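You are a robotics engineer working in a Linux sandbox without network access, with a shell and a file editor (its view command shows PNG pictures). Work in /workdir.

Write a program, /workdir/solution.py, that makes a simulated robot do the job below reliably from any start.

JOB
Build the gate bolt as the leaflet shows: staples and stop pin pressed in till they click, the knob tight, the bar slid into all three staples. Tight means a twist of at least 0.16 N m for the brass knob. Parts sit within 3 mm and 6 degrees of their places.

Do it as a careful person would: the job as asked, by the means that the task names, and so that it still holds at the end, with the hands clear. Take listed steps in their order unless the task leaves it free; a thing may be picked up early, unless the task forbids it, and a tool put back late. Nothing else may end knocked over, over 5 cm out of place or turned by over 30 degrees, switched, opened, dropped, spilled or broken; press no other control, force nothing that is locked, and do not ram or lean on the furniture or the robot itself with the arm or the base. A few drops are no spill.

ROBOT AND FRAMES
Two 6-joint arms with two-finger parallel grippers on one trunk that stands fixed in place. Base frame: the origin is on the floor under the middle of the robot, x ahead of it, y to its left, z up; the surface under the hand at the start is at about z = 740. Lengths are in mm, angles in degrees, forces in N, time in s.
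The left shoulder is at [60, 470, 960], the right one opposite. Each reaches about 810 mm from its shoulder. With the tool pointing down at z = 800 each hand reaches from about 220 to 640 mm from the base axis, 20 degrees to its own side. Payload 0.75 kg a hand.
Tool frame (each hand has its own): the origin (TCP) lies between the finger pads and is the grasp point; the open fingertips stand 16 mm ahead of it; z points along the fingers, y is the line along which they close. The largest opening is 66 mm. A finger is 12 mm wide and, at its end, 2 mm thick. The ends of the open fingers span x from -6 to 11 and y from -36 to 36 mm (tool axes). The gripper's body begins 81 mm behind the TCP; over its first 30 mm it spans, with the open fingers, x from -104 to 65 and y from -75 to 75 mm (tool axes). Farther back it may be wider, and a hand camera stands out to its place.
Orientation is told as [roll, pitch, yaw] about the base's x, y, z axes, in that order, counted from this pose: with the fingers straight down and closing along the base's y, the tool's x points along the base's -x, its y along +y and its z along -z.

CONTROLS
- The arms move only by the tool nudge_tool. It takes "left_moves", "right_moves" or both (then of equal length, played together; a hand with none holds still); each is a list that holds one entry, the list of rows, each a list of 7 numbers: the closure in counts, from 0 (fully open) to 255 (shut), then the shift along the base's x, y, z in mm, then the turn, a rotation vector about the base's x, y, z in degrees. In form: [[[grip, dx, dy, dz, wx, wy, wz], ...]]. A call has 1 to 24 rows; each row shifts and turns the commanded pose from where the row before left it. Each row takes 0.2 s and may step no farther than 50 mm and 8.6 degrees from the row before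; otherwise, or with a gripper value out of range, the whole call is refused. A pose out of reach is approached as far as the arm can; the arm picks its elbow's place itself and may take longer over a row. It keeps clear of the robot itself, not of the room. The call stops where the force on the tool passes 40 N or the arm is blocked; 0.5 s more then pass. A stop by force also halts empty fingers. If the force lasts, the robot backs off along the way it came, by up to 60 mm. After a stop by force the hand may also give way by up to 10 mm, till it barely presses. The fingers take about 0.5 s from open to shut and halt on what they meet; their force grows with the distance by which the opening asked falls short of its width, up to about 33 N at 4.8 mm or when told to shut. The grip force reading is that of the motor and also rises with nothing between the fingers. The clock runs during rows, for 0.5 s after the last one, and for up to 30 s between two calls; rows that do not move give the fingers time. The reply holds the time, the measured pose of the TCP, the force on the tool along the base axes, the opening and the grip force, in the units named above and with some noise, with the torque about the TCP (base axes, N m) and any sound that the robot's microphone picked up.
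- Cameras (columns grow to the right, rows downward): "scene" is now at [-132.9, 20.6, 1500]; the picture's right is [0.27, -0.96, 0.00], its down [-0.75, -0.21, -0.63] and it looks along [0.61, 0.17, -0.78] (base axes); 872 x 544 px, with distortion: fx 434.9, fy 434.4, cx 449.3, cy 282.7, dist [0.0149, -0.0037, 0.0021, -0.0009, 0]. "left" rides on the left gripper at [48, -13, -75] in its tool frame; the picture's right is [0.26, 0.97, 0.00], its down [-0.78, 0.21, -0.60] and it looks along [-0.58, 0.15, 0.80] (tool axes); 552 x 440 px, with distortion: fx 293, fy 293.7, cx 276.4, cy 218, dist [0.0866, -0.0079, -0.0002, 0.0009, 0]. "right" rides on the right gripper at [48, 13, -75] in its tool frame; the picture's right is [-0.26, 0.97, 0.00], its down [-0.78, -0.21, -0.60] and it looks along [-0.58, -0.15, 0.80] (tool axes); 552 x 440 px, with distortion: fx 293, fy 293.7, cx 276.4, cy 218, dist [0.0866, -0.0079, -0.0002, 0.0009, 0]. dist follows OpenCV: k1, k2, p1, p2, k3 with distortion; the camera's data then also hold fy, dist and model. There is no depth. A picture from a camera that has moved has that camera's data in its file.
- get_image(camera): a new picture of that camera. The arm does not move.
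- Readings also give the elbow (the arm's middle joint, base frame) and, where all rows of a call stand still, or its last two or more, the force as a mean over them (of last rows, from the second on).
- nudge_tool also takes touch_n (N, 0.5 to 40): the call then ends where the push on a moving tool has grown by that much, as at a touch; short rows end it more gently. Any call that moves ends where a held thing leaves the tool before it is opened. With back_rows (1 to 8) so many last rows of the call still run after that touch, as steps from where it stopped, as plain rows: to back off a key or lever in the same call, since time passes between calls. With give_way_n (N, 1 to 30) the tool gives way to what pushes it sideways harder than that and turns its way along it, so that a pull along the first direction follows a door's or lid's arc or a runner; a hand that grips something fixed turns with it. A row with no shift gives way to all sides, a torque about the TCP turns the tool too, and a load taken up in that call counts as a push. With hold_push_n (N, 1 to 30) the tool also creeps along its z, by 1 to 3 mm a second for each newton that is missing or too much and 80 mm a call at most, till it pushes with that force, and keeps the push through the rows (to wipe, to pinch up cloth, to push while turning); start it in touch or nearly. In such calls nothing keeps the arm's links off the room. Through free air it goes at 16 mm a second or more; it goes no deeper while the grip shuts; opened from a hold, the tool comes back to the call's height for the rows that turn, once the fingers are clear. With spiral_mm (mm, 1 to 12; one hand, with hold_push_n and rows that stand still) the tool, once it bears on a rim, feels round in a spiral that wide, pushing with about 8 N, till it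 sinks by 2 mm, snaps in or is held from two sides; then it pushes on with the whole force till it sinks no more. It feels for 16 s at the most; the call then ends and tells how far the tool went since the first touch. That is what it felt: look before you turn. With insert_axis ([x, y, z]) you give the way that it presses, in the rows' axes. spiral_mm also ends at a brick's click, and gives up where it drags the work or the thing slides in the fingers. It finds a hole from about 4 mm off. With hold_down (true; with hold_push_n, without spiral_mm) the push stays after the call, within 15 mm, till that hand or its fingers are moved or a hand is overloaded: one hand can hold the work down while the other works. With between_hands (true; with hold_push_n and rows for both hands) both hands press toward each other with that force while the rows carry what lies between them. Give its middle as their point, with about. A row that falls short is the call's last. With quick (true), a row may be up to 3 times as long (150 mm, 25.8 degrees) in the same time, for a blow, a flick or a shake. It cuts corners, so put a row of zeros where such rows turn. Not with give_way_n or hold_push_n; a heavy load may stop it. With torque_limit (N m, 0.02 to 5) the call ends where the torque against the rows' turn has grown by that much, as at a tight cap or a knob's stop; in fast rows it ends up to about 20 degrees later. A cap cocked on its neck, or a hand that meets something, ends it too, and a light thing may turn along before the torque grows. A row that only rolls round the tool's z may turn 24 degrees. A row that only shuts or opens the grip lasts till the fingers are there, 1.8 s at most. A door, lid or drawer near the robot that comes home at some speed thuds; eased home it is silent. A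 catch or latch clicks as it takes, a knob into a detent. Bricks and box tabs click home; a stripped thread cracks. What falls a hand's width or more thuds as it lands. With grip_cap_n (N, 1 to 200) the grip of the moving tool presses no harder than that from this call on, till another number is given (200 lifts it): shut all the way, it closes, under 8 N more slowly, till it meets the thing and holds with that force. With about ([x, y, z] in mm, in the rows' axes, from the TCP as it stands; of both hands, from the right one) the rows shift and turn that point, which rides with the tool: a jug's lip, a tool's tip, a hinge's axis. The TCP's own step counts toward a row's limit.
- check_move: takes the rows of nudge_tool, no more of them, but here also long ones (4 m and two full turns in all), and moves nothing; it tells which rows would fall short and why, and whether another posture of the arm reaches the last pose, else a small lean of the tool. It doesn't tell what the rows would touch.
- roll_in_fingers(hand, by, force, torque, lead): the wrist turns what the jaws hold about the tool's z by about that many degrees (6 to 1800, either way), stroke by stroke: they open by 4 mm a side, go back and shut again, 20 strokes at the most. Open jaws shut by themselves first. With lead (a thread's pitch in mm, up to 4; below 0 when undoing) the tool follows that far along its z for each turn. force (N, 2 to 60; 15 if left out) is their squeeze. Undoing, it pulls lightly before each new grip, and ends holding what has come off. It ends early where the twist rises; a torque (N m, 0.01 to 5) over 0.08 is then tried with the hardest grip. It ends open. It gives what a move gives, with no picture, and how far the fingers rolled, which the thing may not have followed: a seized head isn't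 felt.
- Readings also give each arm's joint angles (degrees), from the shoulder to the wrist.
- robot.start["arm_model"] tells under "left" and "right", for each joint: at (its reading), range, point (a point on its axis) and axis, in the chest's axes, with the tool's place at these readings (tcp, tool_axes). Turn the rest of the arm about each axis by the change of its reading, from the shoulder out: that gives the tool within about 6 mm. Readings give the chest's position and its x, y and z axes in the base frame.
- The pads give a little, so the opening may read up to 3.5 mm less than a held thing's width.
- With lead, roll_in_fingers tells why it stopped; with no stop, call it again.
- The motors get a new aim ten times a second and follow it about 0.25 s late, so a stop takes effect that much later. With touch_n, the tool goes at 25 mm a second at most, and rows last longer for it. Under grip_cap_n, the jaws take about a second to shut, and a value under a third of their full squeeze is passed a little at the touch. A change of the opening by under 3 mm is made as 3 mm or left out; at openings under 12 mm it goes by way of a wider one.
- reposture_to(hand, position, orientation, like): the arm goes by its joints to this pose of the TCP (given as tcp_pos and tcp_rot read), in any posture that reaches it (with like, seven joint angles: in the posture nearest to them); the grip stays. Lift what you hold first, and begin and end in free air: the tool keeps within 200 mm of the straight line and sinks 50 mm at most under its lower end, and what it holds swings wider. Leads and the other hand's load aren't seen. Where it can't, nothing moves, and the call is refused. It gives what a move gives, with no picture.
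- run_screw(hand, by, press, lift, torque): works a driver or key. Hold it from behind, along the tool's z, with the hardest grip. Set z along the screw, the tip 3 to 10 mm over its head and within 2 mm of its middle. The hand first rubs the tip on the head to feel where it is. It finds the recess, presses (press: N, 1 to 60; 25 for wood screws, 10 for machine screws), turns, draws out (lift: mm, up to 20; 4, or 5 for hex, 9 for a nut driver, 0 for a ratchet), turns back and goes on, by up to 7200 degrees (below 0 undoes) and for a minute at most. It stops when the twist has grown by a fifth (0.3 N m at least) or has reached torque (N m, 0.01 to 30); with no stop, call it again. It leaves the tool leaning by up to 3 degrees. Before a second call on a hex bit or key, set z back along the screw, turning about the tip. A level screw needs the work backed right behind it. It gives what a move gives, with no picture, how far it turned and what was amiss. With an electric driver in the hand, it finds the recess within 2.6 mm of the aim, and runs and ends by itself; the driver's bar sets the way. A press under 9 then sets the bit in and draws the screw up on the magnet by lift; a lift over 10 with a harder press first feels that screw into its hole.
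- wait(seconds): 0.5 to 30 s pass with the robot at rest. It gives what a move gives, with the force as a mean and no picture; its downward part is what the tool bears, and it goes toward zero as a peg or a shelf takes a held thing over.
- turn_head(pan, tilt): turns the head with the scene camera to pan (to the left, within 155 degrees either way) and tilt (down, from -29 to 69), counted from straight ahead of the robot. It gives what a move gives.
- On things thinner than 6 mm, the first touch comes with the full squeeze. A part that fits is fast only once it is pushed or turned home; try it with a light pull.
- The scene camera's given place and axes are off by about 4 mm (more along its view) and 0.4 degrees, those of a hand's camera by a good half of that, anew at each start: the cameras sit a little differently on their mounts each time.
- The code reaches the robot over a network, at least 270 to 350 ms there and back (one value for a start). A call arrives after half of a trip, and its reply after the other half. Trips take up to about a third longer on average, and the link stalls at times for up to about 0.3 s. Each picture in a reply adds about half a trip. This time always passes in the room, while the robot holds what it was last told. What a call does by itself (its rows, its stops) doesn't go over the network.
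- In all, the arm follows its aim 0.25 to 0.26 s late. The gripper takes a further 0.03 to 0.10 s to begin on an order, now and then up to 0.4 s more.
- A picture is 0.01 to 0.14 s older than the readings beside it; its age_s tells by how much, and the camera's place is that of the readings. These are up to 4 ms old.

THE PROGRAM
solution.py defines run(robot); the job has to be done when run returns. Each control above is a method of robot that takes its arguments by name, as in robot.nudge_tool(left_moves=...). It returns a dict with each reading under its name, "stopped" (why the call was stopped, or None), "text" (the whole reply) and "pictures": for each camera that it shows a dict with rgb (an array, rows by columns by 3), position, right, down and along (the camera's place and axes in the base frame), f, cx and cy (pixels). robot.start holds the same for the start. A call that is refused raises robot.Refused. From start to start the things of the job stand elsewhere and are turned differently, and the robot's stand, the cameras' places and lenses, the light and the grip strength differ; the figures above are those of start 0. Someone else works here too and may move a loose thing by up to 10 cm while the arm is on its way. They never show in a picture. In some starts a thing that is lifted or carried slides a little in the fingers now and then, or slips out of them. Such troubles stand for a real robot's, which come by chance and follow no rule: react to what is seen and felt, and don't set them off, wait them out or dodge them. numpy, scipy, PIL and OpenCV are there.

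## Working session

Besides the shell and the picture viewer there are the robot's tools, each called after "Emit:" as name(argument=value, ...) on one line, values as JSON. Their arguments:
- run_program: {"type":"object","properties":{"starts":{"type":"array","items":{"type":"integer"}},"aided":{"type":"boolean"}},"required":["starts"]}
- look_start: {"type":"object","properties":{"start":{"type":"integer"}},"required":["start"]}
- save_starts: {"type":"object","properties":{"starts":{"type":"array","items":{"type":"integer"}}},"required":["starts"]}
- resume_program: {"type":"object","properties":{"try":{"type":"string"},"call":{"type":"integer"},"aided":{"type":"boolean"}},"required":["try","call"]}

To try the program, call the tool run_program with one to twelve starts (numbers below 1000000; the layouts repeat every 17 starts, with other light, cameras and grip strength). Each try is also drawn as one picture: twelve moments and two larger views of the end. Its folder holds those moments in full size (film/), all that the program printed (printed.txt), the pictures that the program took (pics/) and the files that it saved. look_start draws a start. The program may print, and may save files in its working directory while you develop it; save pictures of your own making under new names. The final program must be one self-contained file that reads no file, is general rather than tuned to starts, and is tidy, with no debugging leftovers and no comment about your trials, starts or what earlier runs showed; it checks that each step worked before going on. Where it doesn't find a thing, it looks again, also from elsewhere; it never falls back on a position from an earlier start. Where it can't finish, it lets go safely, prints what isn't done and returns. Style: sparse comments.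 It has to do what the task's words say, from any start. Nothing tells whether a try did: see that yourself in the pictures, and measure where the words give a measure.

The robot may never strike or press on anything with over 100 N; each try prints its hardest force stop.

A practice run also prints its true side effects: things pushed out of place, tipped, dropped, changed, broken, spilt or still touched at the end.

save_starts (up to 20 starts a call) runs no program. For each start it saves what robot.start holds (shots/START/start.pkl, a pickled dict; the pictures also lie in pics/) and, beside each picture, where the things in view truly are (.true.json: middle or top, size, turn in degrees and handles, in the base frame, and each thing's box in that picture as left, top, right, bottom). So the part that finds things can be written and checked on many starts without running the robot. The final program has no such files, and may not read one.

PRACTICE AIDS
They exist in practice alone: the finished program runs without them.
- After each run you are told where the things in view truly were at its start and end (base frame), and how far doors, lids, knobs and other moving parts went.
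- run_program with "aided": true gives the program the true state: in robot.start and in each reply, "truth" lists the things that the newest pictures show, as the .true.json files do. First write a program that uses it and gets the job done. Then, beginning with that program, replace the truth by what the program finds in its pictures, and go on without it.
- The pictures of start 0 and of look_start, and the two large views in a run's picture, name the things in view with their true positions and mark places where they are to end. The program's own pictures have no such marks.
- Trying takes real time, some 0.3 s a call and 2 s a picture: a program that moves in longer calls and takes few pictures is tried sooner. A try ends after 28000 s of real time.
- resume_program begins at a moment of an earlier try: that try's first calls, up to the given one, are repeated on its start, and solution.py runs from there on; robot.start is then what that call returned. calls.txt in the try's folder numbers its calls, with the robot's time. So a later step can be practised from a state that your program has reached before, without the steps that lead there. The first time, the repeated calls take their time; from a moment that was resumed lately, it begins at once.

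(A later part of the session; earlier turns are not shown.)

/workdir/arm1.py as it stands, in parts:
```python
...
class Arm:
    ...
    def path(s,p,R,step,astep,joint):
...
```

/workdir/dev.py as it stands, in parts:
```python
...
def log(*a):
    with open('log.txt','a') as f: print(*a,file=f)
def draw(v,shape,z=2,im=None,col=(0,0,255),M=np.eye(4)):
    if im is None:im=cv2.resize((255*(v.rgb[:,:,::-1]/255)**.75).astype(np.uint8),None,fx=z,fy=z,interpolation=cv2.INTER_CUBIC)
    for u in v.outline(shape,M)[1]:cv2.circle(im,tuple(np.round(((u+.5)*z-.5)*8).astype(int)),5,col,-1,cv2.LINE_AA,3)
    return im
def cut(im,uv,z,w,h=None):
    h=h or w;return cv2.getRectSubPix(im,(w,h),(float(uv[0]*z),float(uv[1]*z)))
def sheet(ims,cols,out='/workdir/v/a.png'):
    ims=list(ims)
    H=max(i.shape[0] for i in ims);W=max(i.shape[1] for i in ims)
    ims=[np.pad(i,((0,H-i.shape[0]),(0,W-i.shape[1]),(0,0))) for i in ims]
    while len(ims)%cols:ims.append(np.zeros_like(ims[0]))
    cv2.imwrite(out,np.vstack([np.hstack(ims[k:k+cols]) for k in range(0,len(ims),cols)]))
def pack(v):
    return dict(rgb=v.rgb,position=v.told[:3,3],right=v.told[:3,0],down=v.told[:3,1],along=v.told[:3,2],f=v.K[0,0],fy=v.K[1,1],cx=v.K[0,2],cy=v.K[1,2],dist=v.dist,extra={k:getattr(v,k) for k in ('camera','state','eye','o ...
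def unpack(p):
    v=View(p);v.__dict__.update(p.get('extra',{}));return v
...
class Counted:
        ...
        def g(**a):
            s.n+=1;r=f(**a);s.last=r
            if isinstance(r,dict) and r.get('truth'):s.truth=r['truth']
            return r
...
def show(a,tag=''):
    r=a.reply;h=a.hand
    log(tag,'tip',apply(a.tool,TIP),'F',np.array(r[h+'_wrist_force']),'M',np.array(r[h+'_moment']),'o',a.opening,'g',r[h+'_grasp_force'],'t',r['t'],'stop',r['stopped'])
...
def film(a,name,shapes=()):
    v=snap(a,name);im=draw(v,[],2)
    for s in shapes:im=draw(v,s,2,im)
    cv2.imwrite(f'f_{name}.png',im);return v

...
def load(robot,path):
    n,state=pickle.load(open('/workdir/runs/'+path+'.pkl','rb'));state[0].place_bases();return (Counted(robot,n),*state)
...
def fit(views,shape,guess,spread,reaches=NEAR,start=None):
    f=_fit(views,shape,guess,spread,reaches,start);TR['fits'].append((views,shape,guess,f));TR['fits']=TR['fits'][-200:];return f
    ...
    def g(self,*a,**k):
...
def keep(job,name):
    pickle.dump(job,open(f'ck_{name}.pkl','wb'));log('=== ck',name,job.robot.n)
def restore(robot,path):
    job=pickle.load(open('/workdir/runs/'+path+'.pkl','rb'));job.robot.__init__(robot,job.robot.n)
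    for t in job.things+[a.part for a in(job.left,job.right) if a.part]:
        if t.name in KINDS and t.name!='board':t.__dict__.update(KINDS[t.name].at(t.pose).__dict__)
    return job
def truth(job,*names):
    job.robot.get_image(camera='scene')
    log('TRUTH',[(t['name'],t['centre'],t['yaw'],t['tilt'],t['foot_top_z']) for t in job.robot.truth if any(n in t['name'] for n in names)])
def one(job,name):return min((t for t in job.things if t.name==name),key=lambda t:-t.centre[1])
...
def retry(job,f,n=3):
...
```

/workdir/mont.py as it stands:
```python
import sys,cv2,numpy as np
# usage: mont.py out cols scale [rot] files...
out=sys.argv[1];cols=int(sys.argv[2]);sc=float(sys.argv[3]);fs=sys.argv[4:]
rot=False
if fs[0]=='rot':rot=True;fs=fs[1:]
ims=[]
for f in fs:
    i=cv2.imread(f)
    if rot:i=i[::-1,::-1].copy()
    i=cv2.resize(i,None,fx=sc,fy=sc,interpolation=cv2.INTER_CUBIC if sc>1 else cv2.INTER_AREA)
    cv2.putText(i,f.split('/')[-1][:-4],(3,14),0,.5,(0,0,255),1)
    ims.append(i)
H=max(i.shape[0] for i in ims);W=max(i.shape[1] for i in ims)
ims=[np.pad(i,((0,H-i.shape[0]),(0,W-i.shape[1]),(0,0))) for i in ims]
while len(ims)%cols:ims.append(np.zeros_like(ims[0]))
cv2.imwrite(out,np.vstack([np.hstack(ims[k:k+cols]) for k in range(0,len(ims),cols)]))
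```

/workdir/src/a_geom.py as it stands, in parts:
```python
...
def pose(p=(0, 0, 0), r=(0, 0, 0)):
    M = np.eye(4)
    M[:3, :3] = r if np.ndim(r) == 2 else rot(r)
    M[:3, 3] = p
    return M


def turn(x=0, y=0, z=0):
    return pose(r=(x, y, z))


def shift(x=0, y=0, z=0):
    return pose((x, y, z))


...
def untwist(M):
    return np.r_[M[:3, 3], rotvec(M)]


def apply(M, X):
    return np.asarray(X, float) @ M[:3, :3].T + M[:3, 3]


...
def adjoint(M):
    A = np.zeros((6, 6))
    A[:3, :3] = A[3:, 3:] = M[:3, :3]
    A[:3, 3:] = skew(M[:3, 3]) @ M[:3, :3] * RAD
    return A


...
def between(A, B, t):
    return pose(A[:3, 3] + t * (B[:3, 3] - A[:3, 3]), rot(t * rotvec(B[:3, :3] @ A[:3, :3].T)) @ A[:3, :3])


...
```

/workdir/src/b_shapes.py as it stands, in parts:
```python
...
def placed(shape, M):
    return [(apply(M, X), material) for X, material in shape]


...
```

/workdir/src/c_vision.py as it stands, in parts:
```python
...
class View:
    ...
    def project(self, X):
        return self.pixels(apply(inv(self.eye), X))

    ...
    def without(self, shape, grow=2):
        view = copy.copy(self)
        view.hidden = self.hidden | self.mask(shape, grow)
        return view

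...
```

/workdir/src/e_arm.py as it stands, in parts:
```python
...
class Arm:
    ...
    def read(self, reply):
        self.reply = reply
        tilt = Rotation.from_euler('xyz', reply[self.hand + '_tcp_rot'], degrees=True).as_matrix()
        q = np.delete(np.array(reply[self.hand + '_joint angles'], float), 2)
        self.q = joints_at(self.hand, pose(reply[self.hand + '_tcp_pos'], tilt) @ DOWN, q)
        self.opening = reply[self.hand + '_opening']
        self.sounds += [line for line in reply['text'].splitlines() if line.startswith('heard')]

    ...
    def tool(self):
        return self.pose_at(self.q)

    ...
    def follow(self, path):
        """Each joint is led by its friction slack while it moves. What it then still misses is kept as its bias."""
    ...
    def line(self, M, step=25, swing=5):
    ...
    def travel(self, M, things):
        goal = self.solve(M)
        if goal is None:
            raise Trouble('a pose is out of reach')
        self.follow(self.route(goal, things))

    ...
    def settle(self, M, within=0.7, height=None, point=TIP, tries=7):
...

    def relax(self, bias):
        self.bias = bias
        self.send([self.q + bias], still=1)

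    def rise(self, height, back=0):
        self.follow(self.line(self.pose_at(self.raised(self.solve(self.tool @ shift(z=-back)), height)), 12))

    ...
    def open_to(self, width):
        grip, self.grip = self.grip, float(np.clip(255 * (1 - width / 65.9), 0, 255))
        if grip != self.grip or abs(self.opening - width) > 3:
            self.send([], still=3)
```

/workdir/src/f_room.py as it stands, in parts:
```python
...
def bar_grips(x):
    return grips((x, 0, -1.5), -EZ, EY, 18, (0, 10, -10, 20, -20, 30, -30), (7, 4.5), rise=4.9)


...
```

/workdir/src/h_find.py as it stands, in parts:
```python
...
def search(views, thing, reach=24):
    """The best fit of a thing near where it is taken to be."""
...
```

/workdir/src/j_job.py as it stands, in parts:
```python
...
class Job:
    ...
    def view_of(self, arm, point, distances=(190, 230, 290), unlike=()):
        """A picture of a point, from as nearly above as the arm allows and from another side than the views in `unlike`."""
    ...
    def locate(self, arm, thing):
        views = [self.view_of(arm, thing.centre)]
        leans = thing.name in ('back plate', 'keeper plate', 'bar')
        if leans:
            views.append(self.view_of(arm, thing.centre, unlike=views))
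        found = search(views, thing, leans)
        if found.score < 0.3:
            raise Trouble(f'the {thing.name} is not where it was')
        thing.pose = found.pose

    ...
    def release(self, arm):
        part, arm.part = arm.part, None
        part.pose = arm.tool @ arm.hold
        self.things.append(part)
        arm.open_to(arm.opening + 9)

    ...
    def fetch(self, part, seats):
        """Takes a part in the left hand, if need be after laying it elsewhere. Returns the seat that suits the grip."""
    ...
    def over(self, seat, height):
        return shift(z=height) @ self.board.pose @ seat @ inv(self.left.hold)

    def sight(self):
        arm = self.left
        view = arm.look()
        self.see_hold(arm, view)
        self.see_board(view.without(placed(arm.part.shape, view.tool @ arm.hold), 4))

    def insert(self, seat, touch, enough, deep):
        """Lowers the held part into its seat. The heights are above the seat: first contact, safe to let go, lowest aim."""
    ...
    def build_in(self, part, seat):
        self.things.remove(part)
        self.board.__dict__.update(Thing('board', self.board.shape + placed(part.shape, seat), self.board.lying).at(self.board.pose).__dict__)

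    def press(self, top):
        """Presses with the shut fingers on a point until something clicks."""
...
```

View /workdir/start0/pics/000_scene.png

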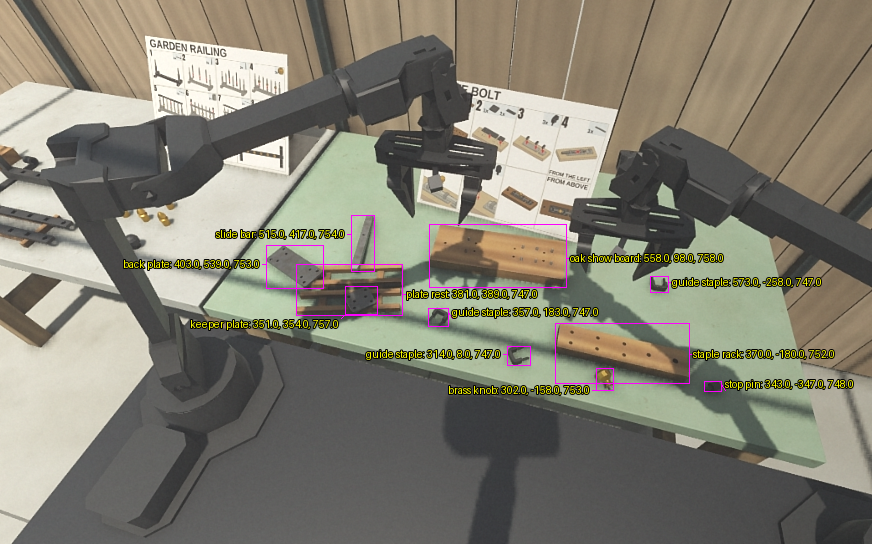

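```bash
cd /workdir && ./L 024 'travel|send|settle|open_to' | tail -50; cat runs/024_start0/calls.txt | tail -3
```

```text
          fit[5] s=0.72 n=143 d= [ 0.1 -0.3 0. 0. 0. -0.5]
    212-222 pick 
    222 > put_down left @[322.4 21. 747. ]
      224-227 lower @[324.5 24.6 758.2] => 0.27 miss [ 0.3 0.4 -0.5 0.1 -0. -0.1] F[-1.5, 3.5, -2.1] 
    222-229 put_down 
  212-229 move 
  229-232 locate left staple[323 22 747] 
      fit[5] s=0.50 n=102 d= [ 0.6 0.8 0. 0. -0. -0.9]
  232-232 plan_mount staple[323 22 747] (@[35. 0. 5.],@[35. 0. 5.]) => (grip(z[ 0.77 0. -0.64],o48,w1.00),@[35. 0. 5.]) 
  232 > pick left staple[323 22 747] grip(z[ 0.77 0. -0.64],o48,w1.00)
    236-236 confirm View staple[323 22 747] 
        fit[5] s=0.62 n=131 d= [-0.1 -0.5 -0.1 0. -0. 1.8]
  232-242 pick 
209-242 fetch => @[35. 0. 5.] 
242 > insert @[35. 0. 5.] 16 12 7
  245-246 sight 
      fit[5] s=0.88 n=151 d= [ 0.1 0.5 -0.1 0.8 -0.3 -0.4]
      fit[37] s=0.90 n=169 d= [ 0.1 -0.2 0. -0. -0. 0.1]
  248-255 lower @[511.7 116.6 802.4] [23.4 0.1 32.2] => -0.80 miss [-0.1 -0.5 0.8 0.2 -0.1 -0.1] F[-3.6, 2.5, -0.3] 
242-255 insert 
257 > press [510.6 106.4 792.7]
      *** 262 ['heard: snap'] None
257-264 press => (791.11,(heard: snap)) 
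TRUTH [('oak show board', [514.0, 141.0, 758.0], -97.0, 0, [740.0, 777.0]), ('guide staple', [520.0, 195.0, 774.0], 83.0, 0, [757.0, 792.0]), ('guide staple', [573.0, -25
=== ck staple35 265
265 > fetch staple[ 573 -258 747] (@[102. 0. 5.],@[102. 0. 5.])
  265-269 locate right staple[ 577 -257 747] 
      fit[5] s=0.75 n=107 d= [ 4.6 1. 0. 0. 0. -21.3]
  269-269 plan_mount staple[ 577 -257 747] (@[102. 0. 5.],@[102. 0. 5.]) 
  269 > move staple[ 577 -257 747]
    269-269 plan_move staple[ 577 -257 747] () => (right,grip(z[1. 0. 0.],o48,w1.00),@[379. -7.1 747. ]) 
    269 > pick right staple[ 577 -257 747] grip(z[1. 0. 0.],o48,w1.00)
      272-272 confirm View staple[ 577 -256 747] 
          fit[5] s=0.69 n=141 d= [-0.3 0.2 -0.1 -0. 0. -0.1]
    269-279 pick 
    279 > put_down right @[379. -7.1 747. ]
      282-289 lower @[379. -3.9 758.6] => 0.90 miss [ 0.1 -0.3 -0.9 -0.2 -0.5 0.2] F[-3.8, -4.4, -1.3] 
    279-291 put_down 
  269-291 move 
  291-296 locate left staple[379 -6 747] 
      fit[5] s=0.76 n=107 d= [ -0.3 -0.4 -0. 0. -0. -25.8]
  296-296 plan_mount staple[379 -6 747] (@[102. 0. 5.],@[102. 0. 5.]) => (grip(z[ 0.77 0. -0.64],o48,w1.00),@[102. 0. 5.]) 
  296 > pick left staple[379 -6 747] grip(z[ 0.77 0. -0.64],o48,w1.00)
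    299-299 confirm View staple[379 -6 747] 
        fit[5] s=0.61 n=131 d= [-0.3 0.3 -0. 0. -0. 0.9]
  296-304 pick 
265-304 fetch => @[102. 0. 5.] cpu1.7
304 > insert @[102. 0. 5.] 16 12 7
      *** 305 [] stopped in row 17 (left hand): the held thing left the tool; the commanded pose is now the measured one
304-305 insert => !! the left arm was stopped: stopped in row 17 (left hand): the held thing left the tool; the commanded pose is now the measured one 
303 633.4 s nudge_tool
304 635.4 s nudge_tool
305 640.1 s nudge_tool
```

```bash
cd /workdir && python - <<'E'
import re
s=open('src/j_job.py').read()
s=s.replace("found = search(views, thing, leans)","found = search(views, thing)")
open('src/j_job.py','w').write(s)
s=open('src/e_arm.py').read()
s=s.replace('''    def relax(self, bias):''','''    def glide(self, A, B, step=12):
        """Follows the line from one pose to another in corrected steps."""
        n = int(np.ceil(max(gap(A, B)[0] / step, 1)))
        for t in np.arange(1, n + 1) / n:
            self.follow(self.line(between(A, B, t), 4))

    def relax(self, bias):''')
open('src/e_arm.py','w').write(s)
E
cat > solution.py <<'E'
import sys;sys.path.insert(0,'/workdir')
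from dev import *
def run(robot):
    job=restore(robot,'024_start0/ck_staple35');a=job.left
    for x in STAPLE_X[2:]:
        p=one(job,'staple');seat=retry(job,lambda:job.fetch(p,[shift(x,0,5)@turn(z=d) for d in(0,180)]));job.insert(seat,16,12,7);job.release(a);a.rise(25,15)
        job.press(apply(job.board.pose@seat,(0,0,19.7)));job.build_in(p,seat);truth(job,'staple','board');keep(job,f'staple{x:.0f}')
    bar=one(job,'bar');start=shift(-163,0,11)
    retry(job,lambda:job.fetch(bar,[start]));truth(job,'bar');show(a);log(a.tool@a.hold);keep(job,'held')
    a.travel(job.over(start,40),job.things);a.settle(job.over(start,14),2,3);job.sight();truth(job,'bar','board');log(a.tool@a.hold);keep(job,'over')
E
```

```text
(no output)
```

Emit:
resume_program(try="024_start0", call=265, aided=true)

```text
start 0: the program ran to its end; ended at 738 s after 88 calls; force stops 0; side effects: slide bolt is still touched; picture: runs/025_start0/film.png
truly, at the start (base frame, mm): oak show board middle [558.0, 98.0, 758.0], turned -86.0 degrees; back plate middle [403.0, 539.0, 753.0], turned 66.0 degrees; keeper plate middle [351.0, 354.0, 757.0], turned 44.0 degrees; slide bar middle [515.0, 417.0, 754.0], turned -168.0 degrees; guide staple middle [357.0, 183.0, 747.0], turned 163.0 degrees; guide staple middle [573.0, -258.0, 747.0], turned 4.0 degrees; guide staple middle [314.0, 8.0, 747.0], turned -56.0 degrees; brass knob middle [302.0, -158.0, 753.0], turned -145.0 degrees; stop pin middle [343.0, -347.0, 748.0], turned -60.0 degrees; staple rack middle [370.0, -180.0, 752.0], turned -90.0 degrees; plate rest middle [381.0, 389.0, 747.0], turned -72.0 degrees
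truly, at the end (base frame, mm): oak show board middle [514.0, 141.0, 758.0], turned -97.0 degrees; back plate middle [515.0, 150.0, 770.0], turned -97.0 degrees; keeper plate middle [502.0, 39.0, 770.0], turned -97.0 degrees; slide bar middle [536.0, 301.0, 794.0], turned -97.0 degrees; guide staple middle [520.0, 195.0, 774.0], turned 83.0 degrees; guide staple middle [501.0, 39.0, 774.0], turned 83.0 degrees; guide staple middle [509.0, 106.0, 774.0], turned 83.0 degrees; brass knob middle [302.0, -158.0, 753.0], turned -145.0 degrees; stop pin middle [343.0, -347.0, 748.0], turned -60.0 degrees; plate rest middle [382.0, 389.0, 747.0], turned -72.0 degrees; leaflet middle [770.0, 124.0, 873.0], turned -96.0 degrees; staple rack middle [370.0, -180.0, 752.0], turned -90.0 degrees
```

```bash
cd /workdir && W=260 ./L 025 'travel|send|open_to' | tail -48; ls runs/025_start0/*.jpg
```

```text
    301-301 confirm View staple[379 -4 747] 
        fit[5] s=0.60 n=132 d= [-0. -0.2 -0.1 0. -0. 0.3]
    301-303 settle @[379.4 17. 767.3] 1.50 3 => True miss [-0.1 0. -0.5 0.1 -0.4 0.2] F[-1.4, 0.0, -1.2] 
    303-305 settle @[379.4 17. 757.3] 1.00 0.70 => True miss [ 0. -0.1 -0.2 -0.1 0.1 0.1] F[-1.6, 2.1, -0.7] 
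  298-307 pick 
265-307 fetch => @[102. 0. 5.] cpu2.5
307 > insert @[102. 0. 5.] 16 12 7
  309-310 settle @[504.2 50.1 821. ] 2 3 => True miss [-1.2 0.6 -2. 0. 0.1 0.1] F[-6.1, 3.2, -1.2] 
  310-311 sight 
      fit[5] s=0.77 n=148 d= [ 0.1 -0.1 0.4 0.1 -0.1 -0.4]
      fit[42] s=0.88 n=181 d= [ 0.6 -0.2 0.2 0. 0.1 -0.2]
  311-312 settle @[504.4 50.2 813.8] 0.70 1.50 [22.3 0.1 32.2] => True miss [ 0.6 0.3 1.1 0. -0.1 -0.1] F[-2.7, 1.2, -1.4] 
  312-318 lower @[504.4 50.2 801.8] [22.3 0.1 32.2] => -1.75 miss [-0.1 0.5 1.7 -0.3 0.3 -0.2] F[6.8, -4.4, -1.5] 
307-318 insert 
320 > press [503.3 39.7 792.8]
  323-326 settle @[498.4 48.1 811.8] 0.90 1.50 [ 7.5 0. 16.2] => True miss [-0.2 -0.6 -0.8 0.1 -0.1 0.1] F[-10.2, 10.0, -1.6] 
      *** 328 ['heard: snap'] None
320-330 press => (791.59,(heard: snap)) 
TRUTH [('oak show board', [514.0, 141.0, 758.0], -97.0, 0, [740.0, 777.0]), ('guide staple', [520.0, 195.0, 774.0], 83.0, 0, [757.0, 792.0]), ('guide staple', [501.0, 39.0, 774.0], 83.0, 0, [757.0, 792.0]), ('guide staple', [509.0, 106.0, 774.0], 83.0, 0, [757
=== ck staple102 331
331 > fetch bar[515 417 754] (@[-163. 0. 11.])
  331-336 locate left bar[515 418 753] 
      fit[4] s=0.94 n=433 d= [-0.4 1.3 -0.8 -0.6 4.6 0.6]
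  336-336 plan_mount bar[515 418 753] (@[-163. 0. 11.]) => (grip(z[ 0. 0. -1.],o32,w1.00),@[-163. 0. 11.]) 
  336 > pick left bar[515 418 753] grip(z[ 0. 0. -1.],o32,w1.00)
    339-339 confirm View bar[515 418 754] 
        fit[4] s=0.92 n=218 d= [-0. -0.5 0.6 0. 0.1 -0. ]
    339-342 settle @[519.2 418.8 778.2] 1.50 3 => True miss [ 0.6 -0.7 0.7 -0.4 -0.5 -0.1] F[3.5, 0.7, -0.8] 
    342-346 settle @[519.2 418.8 768.2] 1.00 0.70 => False miss [ 2.8 -0.2 0.9 0.2 -0.5 -0. ] F[-6.3, 1.6, -0.9] 
  336-348 pick 
331-348 fetch => @[-163. 0. 11.] 
TRUTH [('slide bar', [515.0, 418.0, 787.0], -168.0, 5, [773.0, 801.0])]
 tip [511.51 419.39 784.56] F [-0.4 0.6 -4.4] M [-0.05 -0.1 -0.08] o 17.6 g 33.1 t 729.2 stop None
[[ -0.97 0.22 0.08 514.29]
 [ -0.22 -0.98 0. 419.98]
 [ 0.08 -0.01 1. 787.01]
 [ 0. 0. 0. 1. ]]
=== ck held 349
350-351 settle @[534.3 303.9 806.9] 2 3 => True miss [-1. -0.1 -0.6 0.1 0.2 -0.2] F[2.9, -3.0, -4.0] 
351-352 sight 
    fit[4] s=0.96 n=209 d= [ 0. -0.1 0.1 -0.2 -0. 0. ]
    fit[47] s=0.96 n=27 d= [-0.3 0.4 -0.1 -0. 0. 0.1]
TRUTH [('oak show board', [514.0, 141.0, 758.0], -97.0, 0, [740.0, 777.0]), ('slide bar', [536.0, 301.0, 794.0], -97.0, 1, [788.0, 800.0])]
[[ -0.11 0.99 -0.01 535.16]
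 [ -0.99 -0.11 0. 302.83]
 [ 0. 0.01 1. 794.18]
 [ 0. 0. 0. 1. ]]
=== ck over 353
runs/025_start0/f0269_locate0.jpg
runs/025_start0/f0272_confirm0.jpg
runs/025_start0/f0298_locate0.jpg
runs/025_start0/f0301_confirm0.jpg
runs/025_start0/f0311_sight0.jpg
runs/025_start0/f0336_locate0.jpg
runs/025_start0/f0336_locate1.jpg
runs/025_start0/f0339_confirm0.jpg
runs/025_start0/f0352_sight0.jpg
```

```bash
cd /workdir && python mont.py v/a.png 2 0.8 runs/025_start0/f0336_locate0.jpg runs/025_start0/f0336_locate1.jpg runs/025_start0/f0339_confirm0.jpg runs/025_start0/f0352_sight0.jpg
```

```text
(no output)
```

View /workdir/v/a.png

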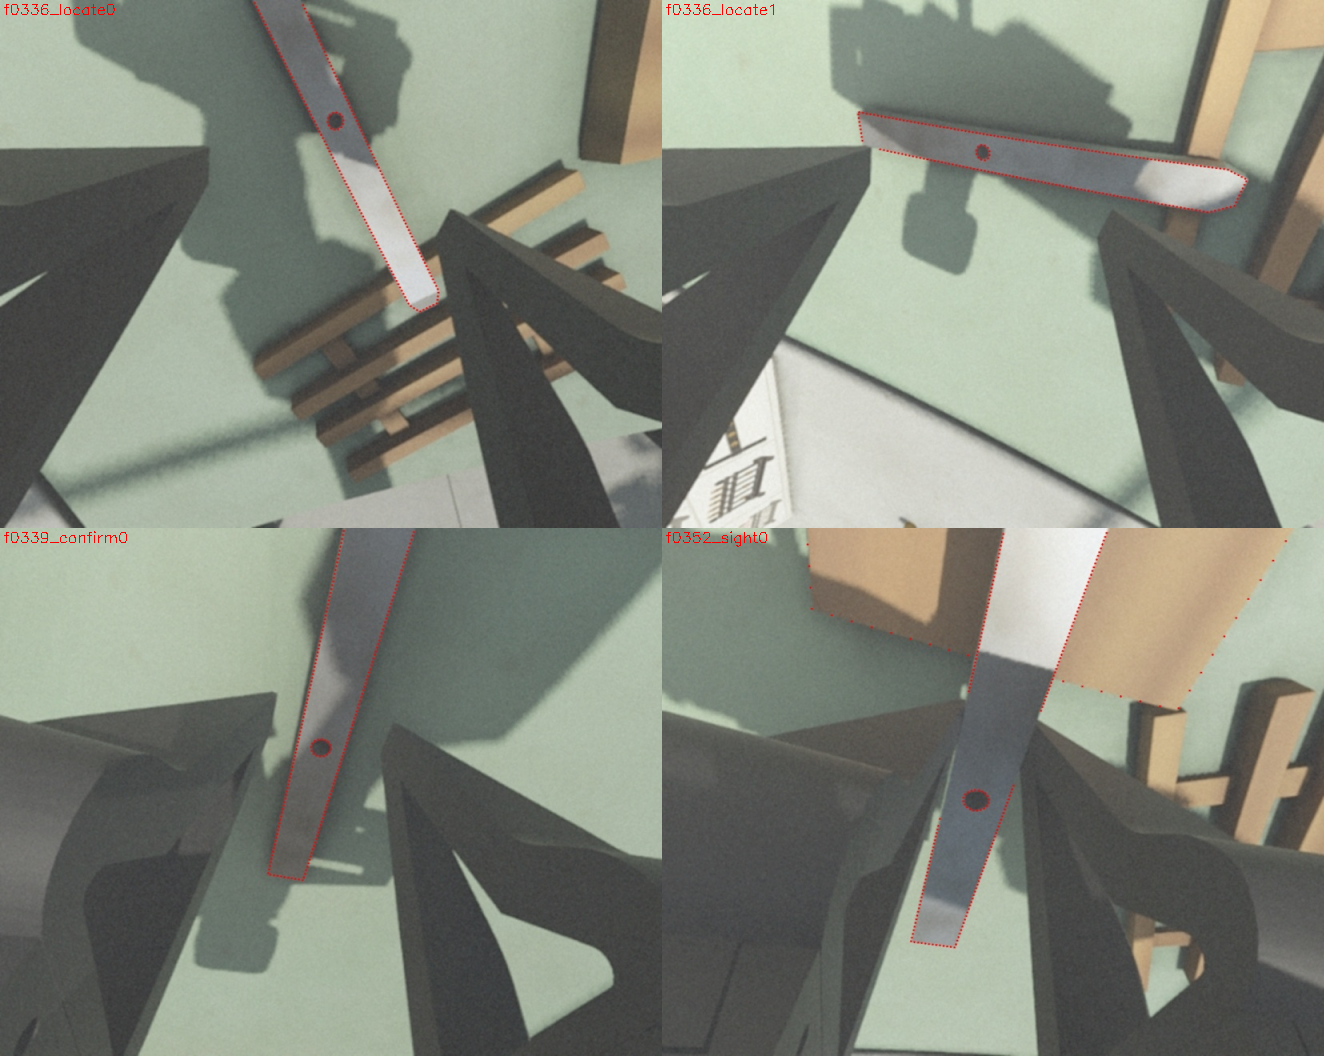

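```bash
cd /workdir && cat > solution.py <<'E'
import sys;sys.path.insert(0,'/workdir')
from dev import *
def run(robot):
    job=restore(robot,'025_start0/ck_over');a=job.left;bar=a.part
    at=lambda x,z=11.6:shift(x,0,z)
    def rep(tag):
        log(tag,untwist(inv(job.board.pose)@a.tool@a.hold));show(a);truth(job,'bar','board')
    nose=apply(a.hold,(90,0,0))
    a.settle(job.over(at(-163),3),0.8,1.0,nose);a.settle(job.over(at(-163),0),0.7,0.6,nose,4);rep('start')
    for x0 in range(-163,-75,15):
        a.glide(job.over(at(x0),0),job.over(at(x0+15),0),8);rep(x0+15)
    film(a,'s1',[placed(BAR,a.tool@a.hold),placed(job.board.shape,job.board.pose)])
    job.release(a);a.rise(40)
    v=job.view_of(a,apply(job.board.pose,(-70,0,10)));pickle.dump(pack(v),open('view_s2.pkl','wb'))
    cv2.imwrite('f_s2.png',draw(v,bar.shape,M=bar.pose));rep2=truth(job,'bar','board');keep(job,'slid1')
    G=max((bar.pose@g.pose for g in bar_grips(-90) if abs(g.pose[0,2])<.01),key=a.ease)
    a.open_to(32);a.travel(shift(z=38)@G,job.things);film(a,'s3',[placed(BAR,bar.pose)])
    a.settle(shift(z=10)@G,1.5,3);a.settle(G,1,.7,tries=4);a.hold=inv(G)@bar.pose;a.open_to(0);a.part=bar;job.things.remove(bar);rep('tail')
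    x=(inv(job.board.pose)@bar.pose)[0,3]
    xs=np.linspace(x,20,7)
    for x0,x1 in zip(xs,xs[1:]):
        a.glide(job.over(at(x0,11.3),0),job.over(at(x1,11.3),0),8);rep(x1)
    a.settle(job.over(at(20,11.2),0),.7,1.5,tries=3);rep('end')
    job.release(a);a.rise(40)
    v=job.view_of(a,apply(job.board.pose,(20,0,10)));pickle.dump(pack(v),open('view_s4.pkl','wb'))
    cv2.imwrite('f_s4.png',draw(v,bar.shape,M=bar.pose));truth(job,'bar','board');keep(job,'slid2')
E
```

```text
(no output)
```

Emit:
resume_program(try="025_start0", call=353, aided=true)

```text
start 0: the program ran to its end; ended at 854 s after 76 calls; force stops 0; side effects: none; picture: runs/026_start0/film.png
truly, at the start (base frame, mm): oak show board middle [558.0, 98.0, 758.0], turned -86.0 degrees; back plate middle [403.0, 539.0, 753.0], turned 66.0 degrees; keeper plate middle [351.0, 354.0, 757.0], turned 44.0 degrees; slide bar middle [515.0, 417.0, 754.0], turned -168.0 degrees; guide staple middle [357.0, 183.0, 747.0], turned 163.0 degrees; guide staple middle [573.0, -258.0, 747.0], turned 4.0 degrees; guide staple middle [314.0, 8.0, 747.0], turned -56.0 degrees; brass knob middle [302.0, -158.0, 753.0], turned -145.0 degrees; stop pin middle [343.0, -347.0, 748.0], turned -60.0 degrees; staple rack middle [370.0, -180.0, 752.0], turned -90.0 degrees; plate rest middle [381.0, 389.0, 747.0], turned -72.0 degrees
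truly, at the end (base frame, mm): oak show board middle [514.0, 140.0, 758.0], turned -97.0 degrees; back plate middle [515.0, 150.0, 770.0], turned -97.0 degrees; keeper plate middle [502.0, 39.0, 770.0], turned -97.0 degrees; slide bar middle [510.0, 116.0, 779.0], turned -97.0 degrees; guide staple middle [520.0, 195.0, 774.0], turned 83.0 degrees; guide staple middle [501.0, 39.0, 774.0], turned 83.0 degrees; guide staple middle [509.0, 105.0, 774.0], turned 83.0 degrees; brass knob middle [302.0, -158.0, 753.0], turned -145.0 degrees; stop pin middle [343.0, -347.0, 748.0], turned -60.0 degrees; leaflet middle [770.0, 124.0, 873.0], turned -96.0 degrees; plate rest middle [382.0, 389.0, 747.0], turned -72.0 degrees; staple rack middle [370.0, -180.0, 752.0], turned -90.0 degrees
```

```bash
cd /workdir && W=200 ./L 026 'travel|send|open_to' | sed 's/oak show //; s/slide //' | tail -70; cd runs/026_start0; python ../../mont.py ../../v/a.png 2 0.6 f_s1.png f_s2.png f_s3.png f_s4.png
```

```text
353-360 settle @[533.8 304.4 796.2] 0.80 1.00 [91. -0.1 13.8] => False miss [-0. -0. -0.1 0.1 -0.1 -0.2] F[0.5, -0.2, -4.1] 
360-364 settle @[533.8 304.4 793.2] 0.70 0.60 [91. -0.1 13.8] 4 => False miss [ 1.9 0.7 0.1 0.3 -0.6 0. ] F[1.3, -0.7, -4.0] 
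start [-162.07 -1.74 10.98 -0.61 -0.33 -0.03]
 tip [531.55 300.14 776.42] F [ 1.3 -0.7 -4. ] M [ 0.07 -0.12 0.06] o 17.6 g 33.0 t 756.7 stop None
TRUTH [('board', [514.0, 141.0, 758.0], -97.0, 0, [740.0, 777.0]), ('bar', [531.0, 299.0, 778.0], -97.0, 1, [770.0, 786.0])]
-148 [-151.7 0.46 10.84 -0.16 -0.12 0.26]
 tip [532.57 289.59 776.26] F [-3.5 2.3 -5.1] M [0.02 0. 0. ] o 17.6 g 33.1 t 761.1 stop None
TRUTH [('board', [514.0, 141.0, 758.0], -97.0, 0, [740.0, 777.0]), ('bar', [532.0, 288.0, 778.0], -97.0, 1, [770.0, 786.0])]
-133 [-129.55 -0.27 12.84 0.08 -0.1 -0.07]
 tip [529.29 267.68 778.24] F [-2.2 1.6 -2.9] M [ 0.06 0.09 -0.02] o 17.6 g 33.4 t 765.6 stop None
TRUTH [('board', [514.0, 141.0, 758.0], -97.0, 0, [740.0, 777.0]), ('bar', [529.0, 266.0, 780.0], -97.0, 0, [773.0, 786.0])]
-118 [-118.8 0.23 12.45 -0.06 0.02 0.01]
 tip [528.54 256.95 777.83] F [-12.6 6.6 -1.7] M [ 0.12 -0.14 -0.06] o 17.6 g 33.4 t 770.1 stop None
TRUTH [('board', [514.0, 141.0, 758.0], -97.0, 0, [740.0, 777.0]), ('bar', [528.0, 256.0, 779.0], -97.0, 1, [772.0, 786.0])]
-103 [-102.13 0.79 11.95 0.28 -0.06 0.29]
 tip [527.2 240.31 777.32] F [ 3.6 1.2 -0.6] M [ 0.12 0.27 -0.2 ] o 17.6 g 32.6 t 775.0 stop None
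TRUTH [('board', [514.0, 141.0, 758.0], -97.0, 0, [740.0, 777.0]), ('bar', [526.0, 239.0, 779.0], -97.0, 2, [770.0, 787.0])]
-88 [-88.72 0.53 12.28 0.25 -0.16 -0.34]
 tip [525.37 227.02 777.64] F [ 2.3 0.3 -0.3] M [ 0.17 0.17 -0.11] o 17.6 g 32.8 t 779.3 stop None
TRUTH [('board', [514.0, 141.0, 758.0], -97.0, 0, [740.0, 777.0]), ('bar', [525.0, 226.0, 779.0], -98.0, 2, [770.0, 788.0])]
-73 [-74.64 0.51 12.27 -0.01 0.18 0.32]
 tip [523.73 213.05 777.6 ] F [-0.6 3.2 2.3] M [ 0.27 0.07 -0.02] o 17.6 g 32.6 t 783.8 stop None
TRUTH [('board', [514.0, 141.0, 758.0], -97.0, 0, [740.0, 777.0]), ('bar', [523.0, 212.0, 779.0], -97.0, 1, [771.0, 787.0])]
TRUTH [('board', [514.0, 141.0, 758.0], -97.0, 0, [740.0, 777.0]), ('bar', [523.0, 211.0, 779.0], -97.0, 0, [773.0, 785.0])]
=== ck slid1 390
393-395 settle @[534.3 308.4 805.5] 1.50 3 => True miss [ 1.1 0.2 -1.3 -0.1 -0.3 -0.2] F[-0.9, 0.8, -0.5] 
395-399 settle @[534.3 308.4 795.5] 1 0.70 => False miss [ 0. -0.6 -0.2 -0.3 0. 0.2] F[-1.4, 0.9, -0.8] 
tail [-75.28 0.27 12.12 0.06 0.46 0.15]
 tip [534.05 305.62 779.6 ] F [-3.5 0.9 -0.2] M [-0.07 -0.03 -0.06] o 17.6 g 33.0 t 811.0 stop None
TRUTH [('board', [514.0, 141.0, 758.0], -97.0, 0, [740.0, 777.0]), ('bar', [523.0, 211.0, 779.0], -97.0, 0, [773.0, 785.0])]
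-58.86431577480259 [-71.28 3.2 10.21 -0.17 0.48 0.94]
 tip [535.27 301.45 777.71] F [-2.2 7.3 2. ] M [ 0.09 0.13 -0.16] o 17.6 g 32.9 t 815.9 stop None
TRUTH [('board', [514.0, 140.0, 758.0], -97.0, 0, [740.0, 777.0]), ('bar', [523.0, 207.0, 779.0], -98.0, 1, [771.0, 788.0])]
-43.09145261984207 [-36.74 -0.77 13.63 0.15 -0.51 -0.39]
 tip [529.41 267.34 779.55] F [ 1.6 -0.8 0. ] M [-0.22 -0.15 0.15] o 17.6 g 32.6 t 821.0 stop None
TRUTH [('board', [514.0, 140.0, 758.0], -97.0, 0, [740.0, 777.0]), ('bar', [518.0, 173.0, 779.0], -97.0, 0, [773.0, 785.0])]
-27.318589464881555 [-35.02 1.29 11.84 -0.17 0.31 0.08]
 tip [530.51 265.51 779.04] F [ 5.2 -0.2 5.8] M [ 0.14 0.18 -0.18] o 17.6 g 32.4 t 825.2 stop None
TRUTH [('board', [514.0, 140.0, 758.0], -97.0, 0, [740.0, 777.0]), ('bar', [518.0, 171.0, 779.0], -97.0, 0, [773.0, 786.0])]
-11.545726309921037 [-16.37 1.83 12.23 -0.14 0.04 0.46]
 tip [528.31 246.98 778.99] F [-4.4 5.3 5.6] M [-0.03 -0.13 -0.02] o 17.6 g 33.1 t 829.9 stop None
TRUTH [('board', [514.0, 140.0, 758.0], -97.0, 0, [740.0, 777.0]), ('bar', [516.0, 153.0, 779.0], -97.0, 0, [773.0, 785.0])]
4.227136845039482 [ 8.59 0.45 12.76 0.39 -0.34 0.13]
 tip [524.58 222.27 778.91] F [-2.3 5.3 7.2] M [ 0.03 0.18 -0.01] o 17.6 g 32.8 t 835.0 stop None
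TRUTH [('board', [514.0, 140.0, 758.0], -97.0, 0, [740.0, 777.0]), ('bar', [512.0, 128.0, 779.0], -97.0, 0, [773.0, 785.0])]
20.0 [16.87 0.94 11.5 -0.14 0.08 0.09]
 tip [524.17 214. 778.28] F [6.9 0.1 9.5] M [ 0.16 0.23 -0.11] o 17.6 g 33.1 t 839.1 stop None
TRUTH [('board', [514.0, 140.0, 758.0], -97.0, 0, [740.0, 777.0]), ('bar', [511.0, 121.0, 779.0], -97.0, 0, [773.0, 785.0])]
      *** 420 ['heard: pop'] None
419-422 settle @[523.4 214.4 794.1] 0.70 1.50 => False miss [ 0.3 1.8 -0.4 -0.4 0.3 0. ] F[-1.6, 4.4, 6.3] 
end [21.87 -0.12 11.04 0.25 0.38 -0.01]
 tip [522.71 209.14 778.3 ] F [-1.6 4.4 6.3] M [-0.25 0.03 0.08] o 17.6 g 33.4 t 844.6 stop None
TRUTH [('board', [514.0, 140.0, 758.0], -97.0, 0, [740.0, 777.0]), ('bar', [510.0, 116.0, 779.0], -97.0, 0, [773.0, 785.0])]
      *** 424 ['heard: snap'] None
TRUTH [('board', [514.0, 140.0, 758.0], -97.0, 0, [740.0, 777.0]), ('bar', [510.0, 116.0, 779.0], -97.0, 0, [773.0, 785.0])]
=== ck slid2 429
```

View /workdir/v/a.png

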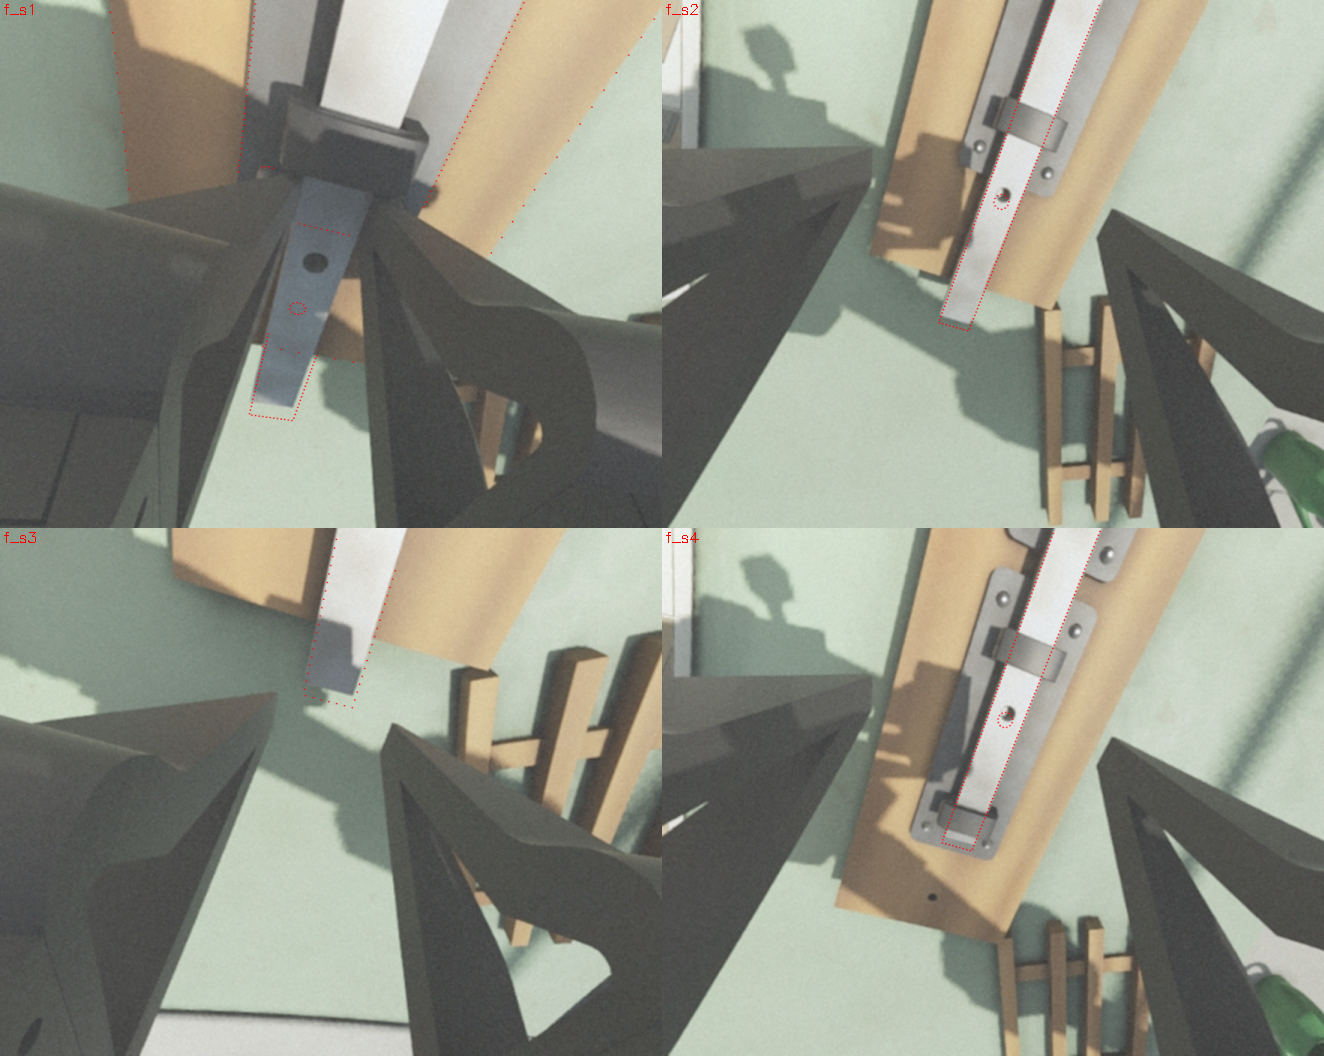

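```bash
cd /workdir
cat > /tmp/t.py <<'E'
import sys;sys.path.insert(0,'/workdir')
from dev import *
job=pickle.load(open('runs/026_start0/ck_slid2.pkl','rb'));B=job.board.pose
ims=[]
for n,x in(('s2',-74),('s4',21),('s1',-74)):
    v=unpack(pickle.load(open(f'runs/026_start0/view_{n}.pkl','rb')))
    v=v.without(placed([p for p in job.board.shape if p[0][:,2].max()>17],B),1)
    A=adjoint(pose(r=B[:3,:3]));C=A@np.diag([6,.5,.2,.2,.1,.3])**2@A.T
    for sh in(BAR,BAR[1:2],[(BAR[0][0],'light')]+BAR[1:]):
      for d in(-6,0,6):
        f=fit([v],sh,B@shift(x+d,0,11),C);print(n,len(sh),d,round(f.score,2),f.count,untwist(inv(B)@f.pose),f.detail and f.detail['good'][f.detail['piece']==(len(sh)>1)].mean())
    ims.append(cut(draw(v,sh,4,M=f.pose),v.project(apply(f.pose,(-18,0,6))),4,500))
sheet(ims,3)
E
python /tmp/t.py
```

```text
s2 4 -6 0.63 182 [-71.16   0.51  10.99  -0.02  -0.01  -0.11] 0.7866376
s2 4 0 0.63 182 [-71.15   0.51  10.99  -0.02  -0.01  -0.11] 0.7826872
s2 4 6 0.63 182 [-71.15   0.52  10.99  -0.02  -0.01  -0.11] 0.7511527
s2 1 -6 0.75 12 [-71.42   0.13  10.99  -0.    -0.    -0.01] 0.75
s2 1 0 0.75 12 [-71.38   0.12  11.    -0.    -0.    -0.01] 0.75
s2 1 6 0.75 12 [-71.32   0.11  11.    -0.    -0.    -0.01] 0.75
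s2 4 -6 0.91 182 [-71.13   0.43  11.01  -0.03  -0.01  -0.16] 0.75
s2 4 0 0.91 182 [-71.12   0.44  11.01  -0.03  -0.01  -0.16] 0.75
s2 4 6 0.91 182 [-71.09   0.44  11.02  -0.03  -0.01  -0.15] 0.75027686
s4 4 -6 0.27 162 [17.96 -0.01 11.01 -0.   -0.   -0.01] 0.0
s4 4 0 0.27 162 [17.93 -0.01 11.01 -0.   -0.   -0.01] 0.0
s4 4 6 0.29 156 [25.27 -0.04 11.01 -0.   -0.    0.02] 0.7692308
s4 1 -6 0.0 12 [15. -0. 11.  0.  0.  0.] 0.0
s4 1 0 0.77 13 [25.24 -0.07 11.    0.    0.    0.01] 0.7692308
s4 1 6 0.77 13 [25.28 -0.06 11.    0.    0.    0.01] 0.7692308
s4 4 -6 0.97 157 [25.39 -0.18 11.02 -0.02 -0.01  0.08] 0.7692308
s4 4 0 0.97 157 [25.43 -0.18 11.02 -0.02 -0.01  0.08] 0.7692308
s4 4 6 0.97 156 [25.48 -0.17 11.03 -0.02 -0.01  0.08] 0.7692308
s1 4 -6 0.53 162 [-71.6    0.72  10.97  -0.01  -0.01  -0.28] 1.0
s1 4 0 0.53 162 [-71.6    0.71  10.98  -0.01  -0.01  -0.28] 1.0
s1 4 6 0.53 162 [-71.58   0.71  10.98  -0.01  -0.01  -0.29] 1.0
s1 1 -6 0.95 20 [-71.6    0.6   10.98  -0.01  -0.    -0.07] 0.95
s1 1 0 1.0 20 [-71.59   0.6   10.98  -0.01  -0.    -0.07] 1.0
s1 1 6 1.0 20 [-71.57   0.61  10.99  -0.01  -0.    -0.07] 1.0
s1 4 -6 0.64 162 [-71.52   0.67  11.09  -0.03  -0.02  -0.36] 1.0
s1 4 0 0.64 162 [-71.51   0.67  11.09  -0.03  -0.02  -0.36] 1.0
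s1 4 6 0.65 164 [-71.49   0.68  11.1   -0.03  -0.02  -0.37] 1.0
```

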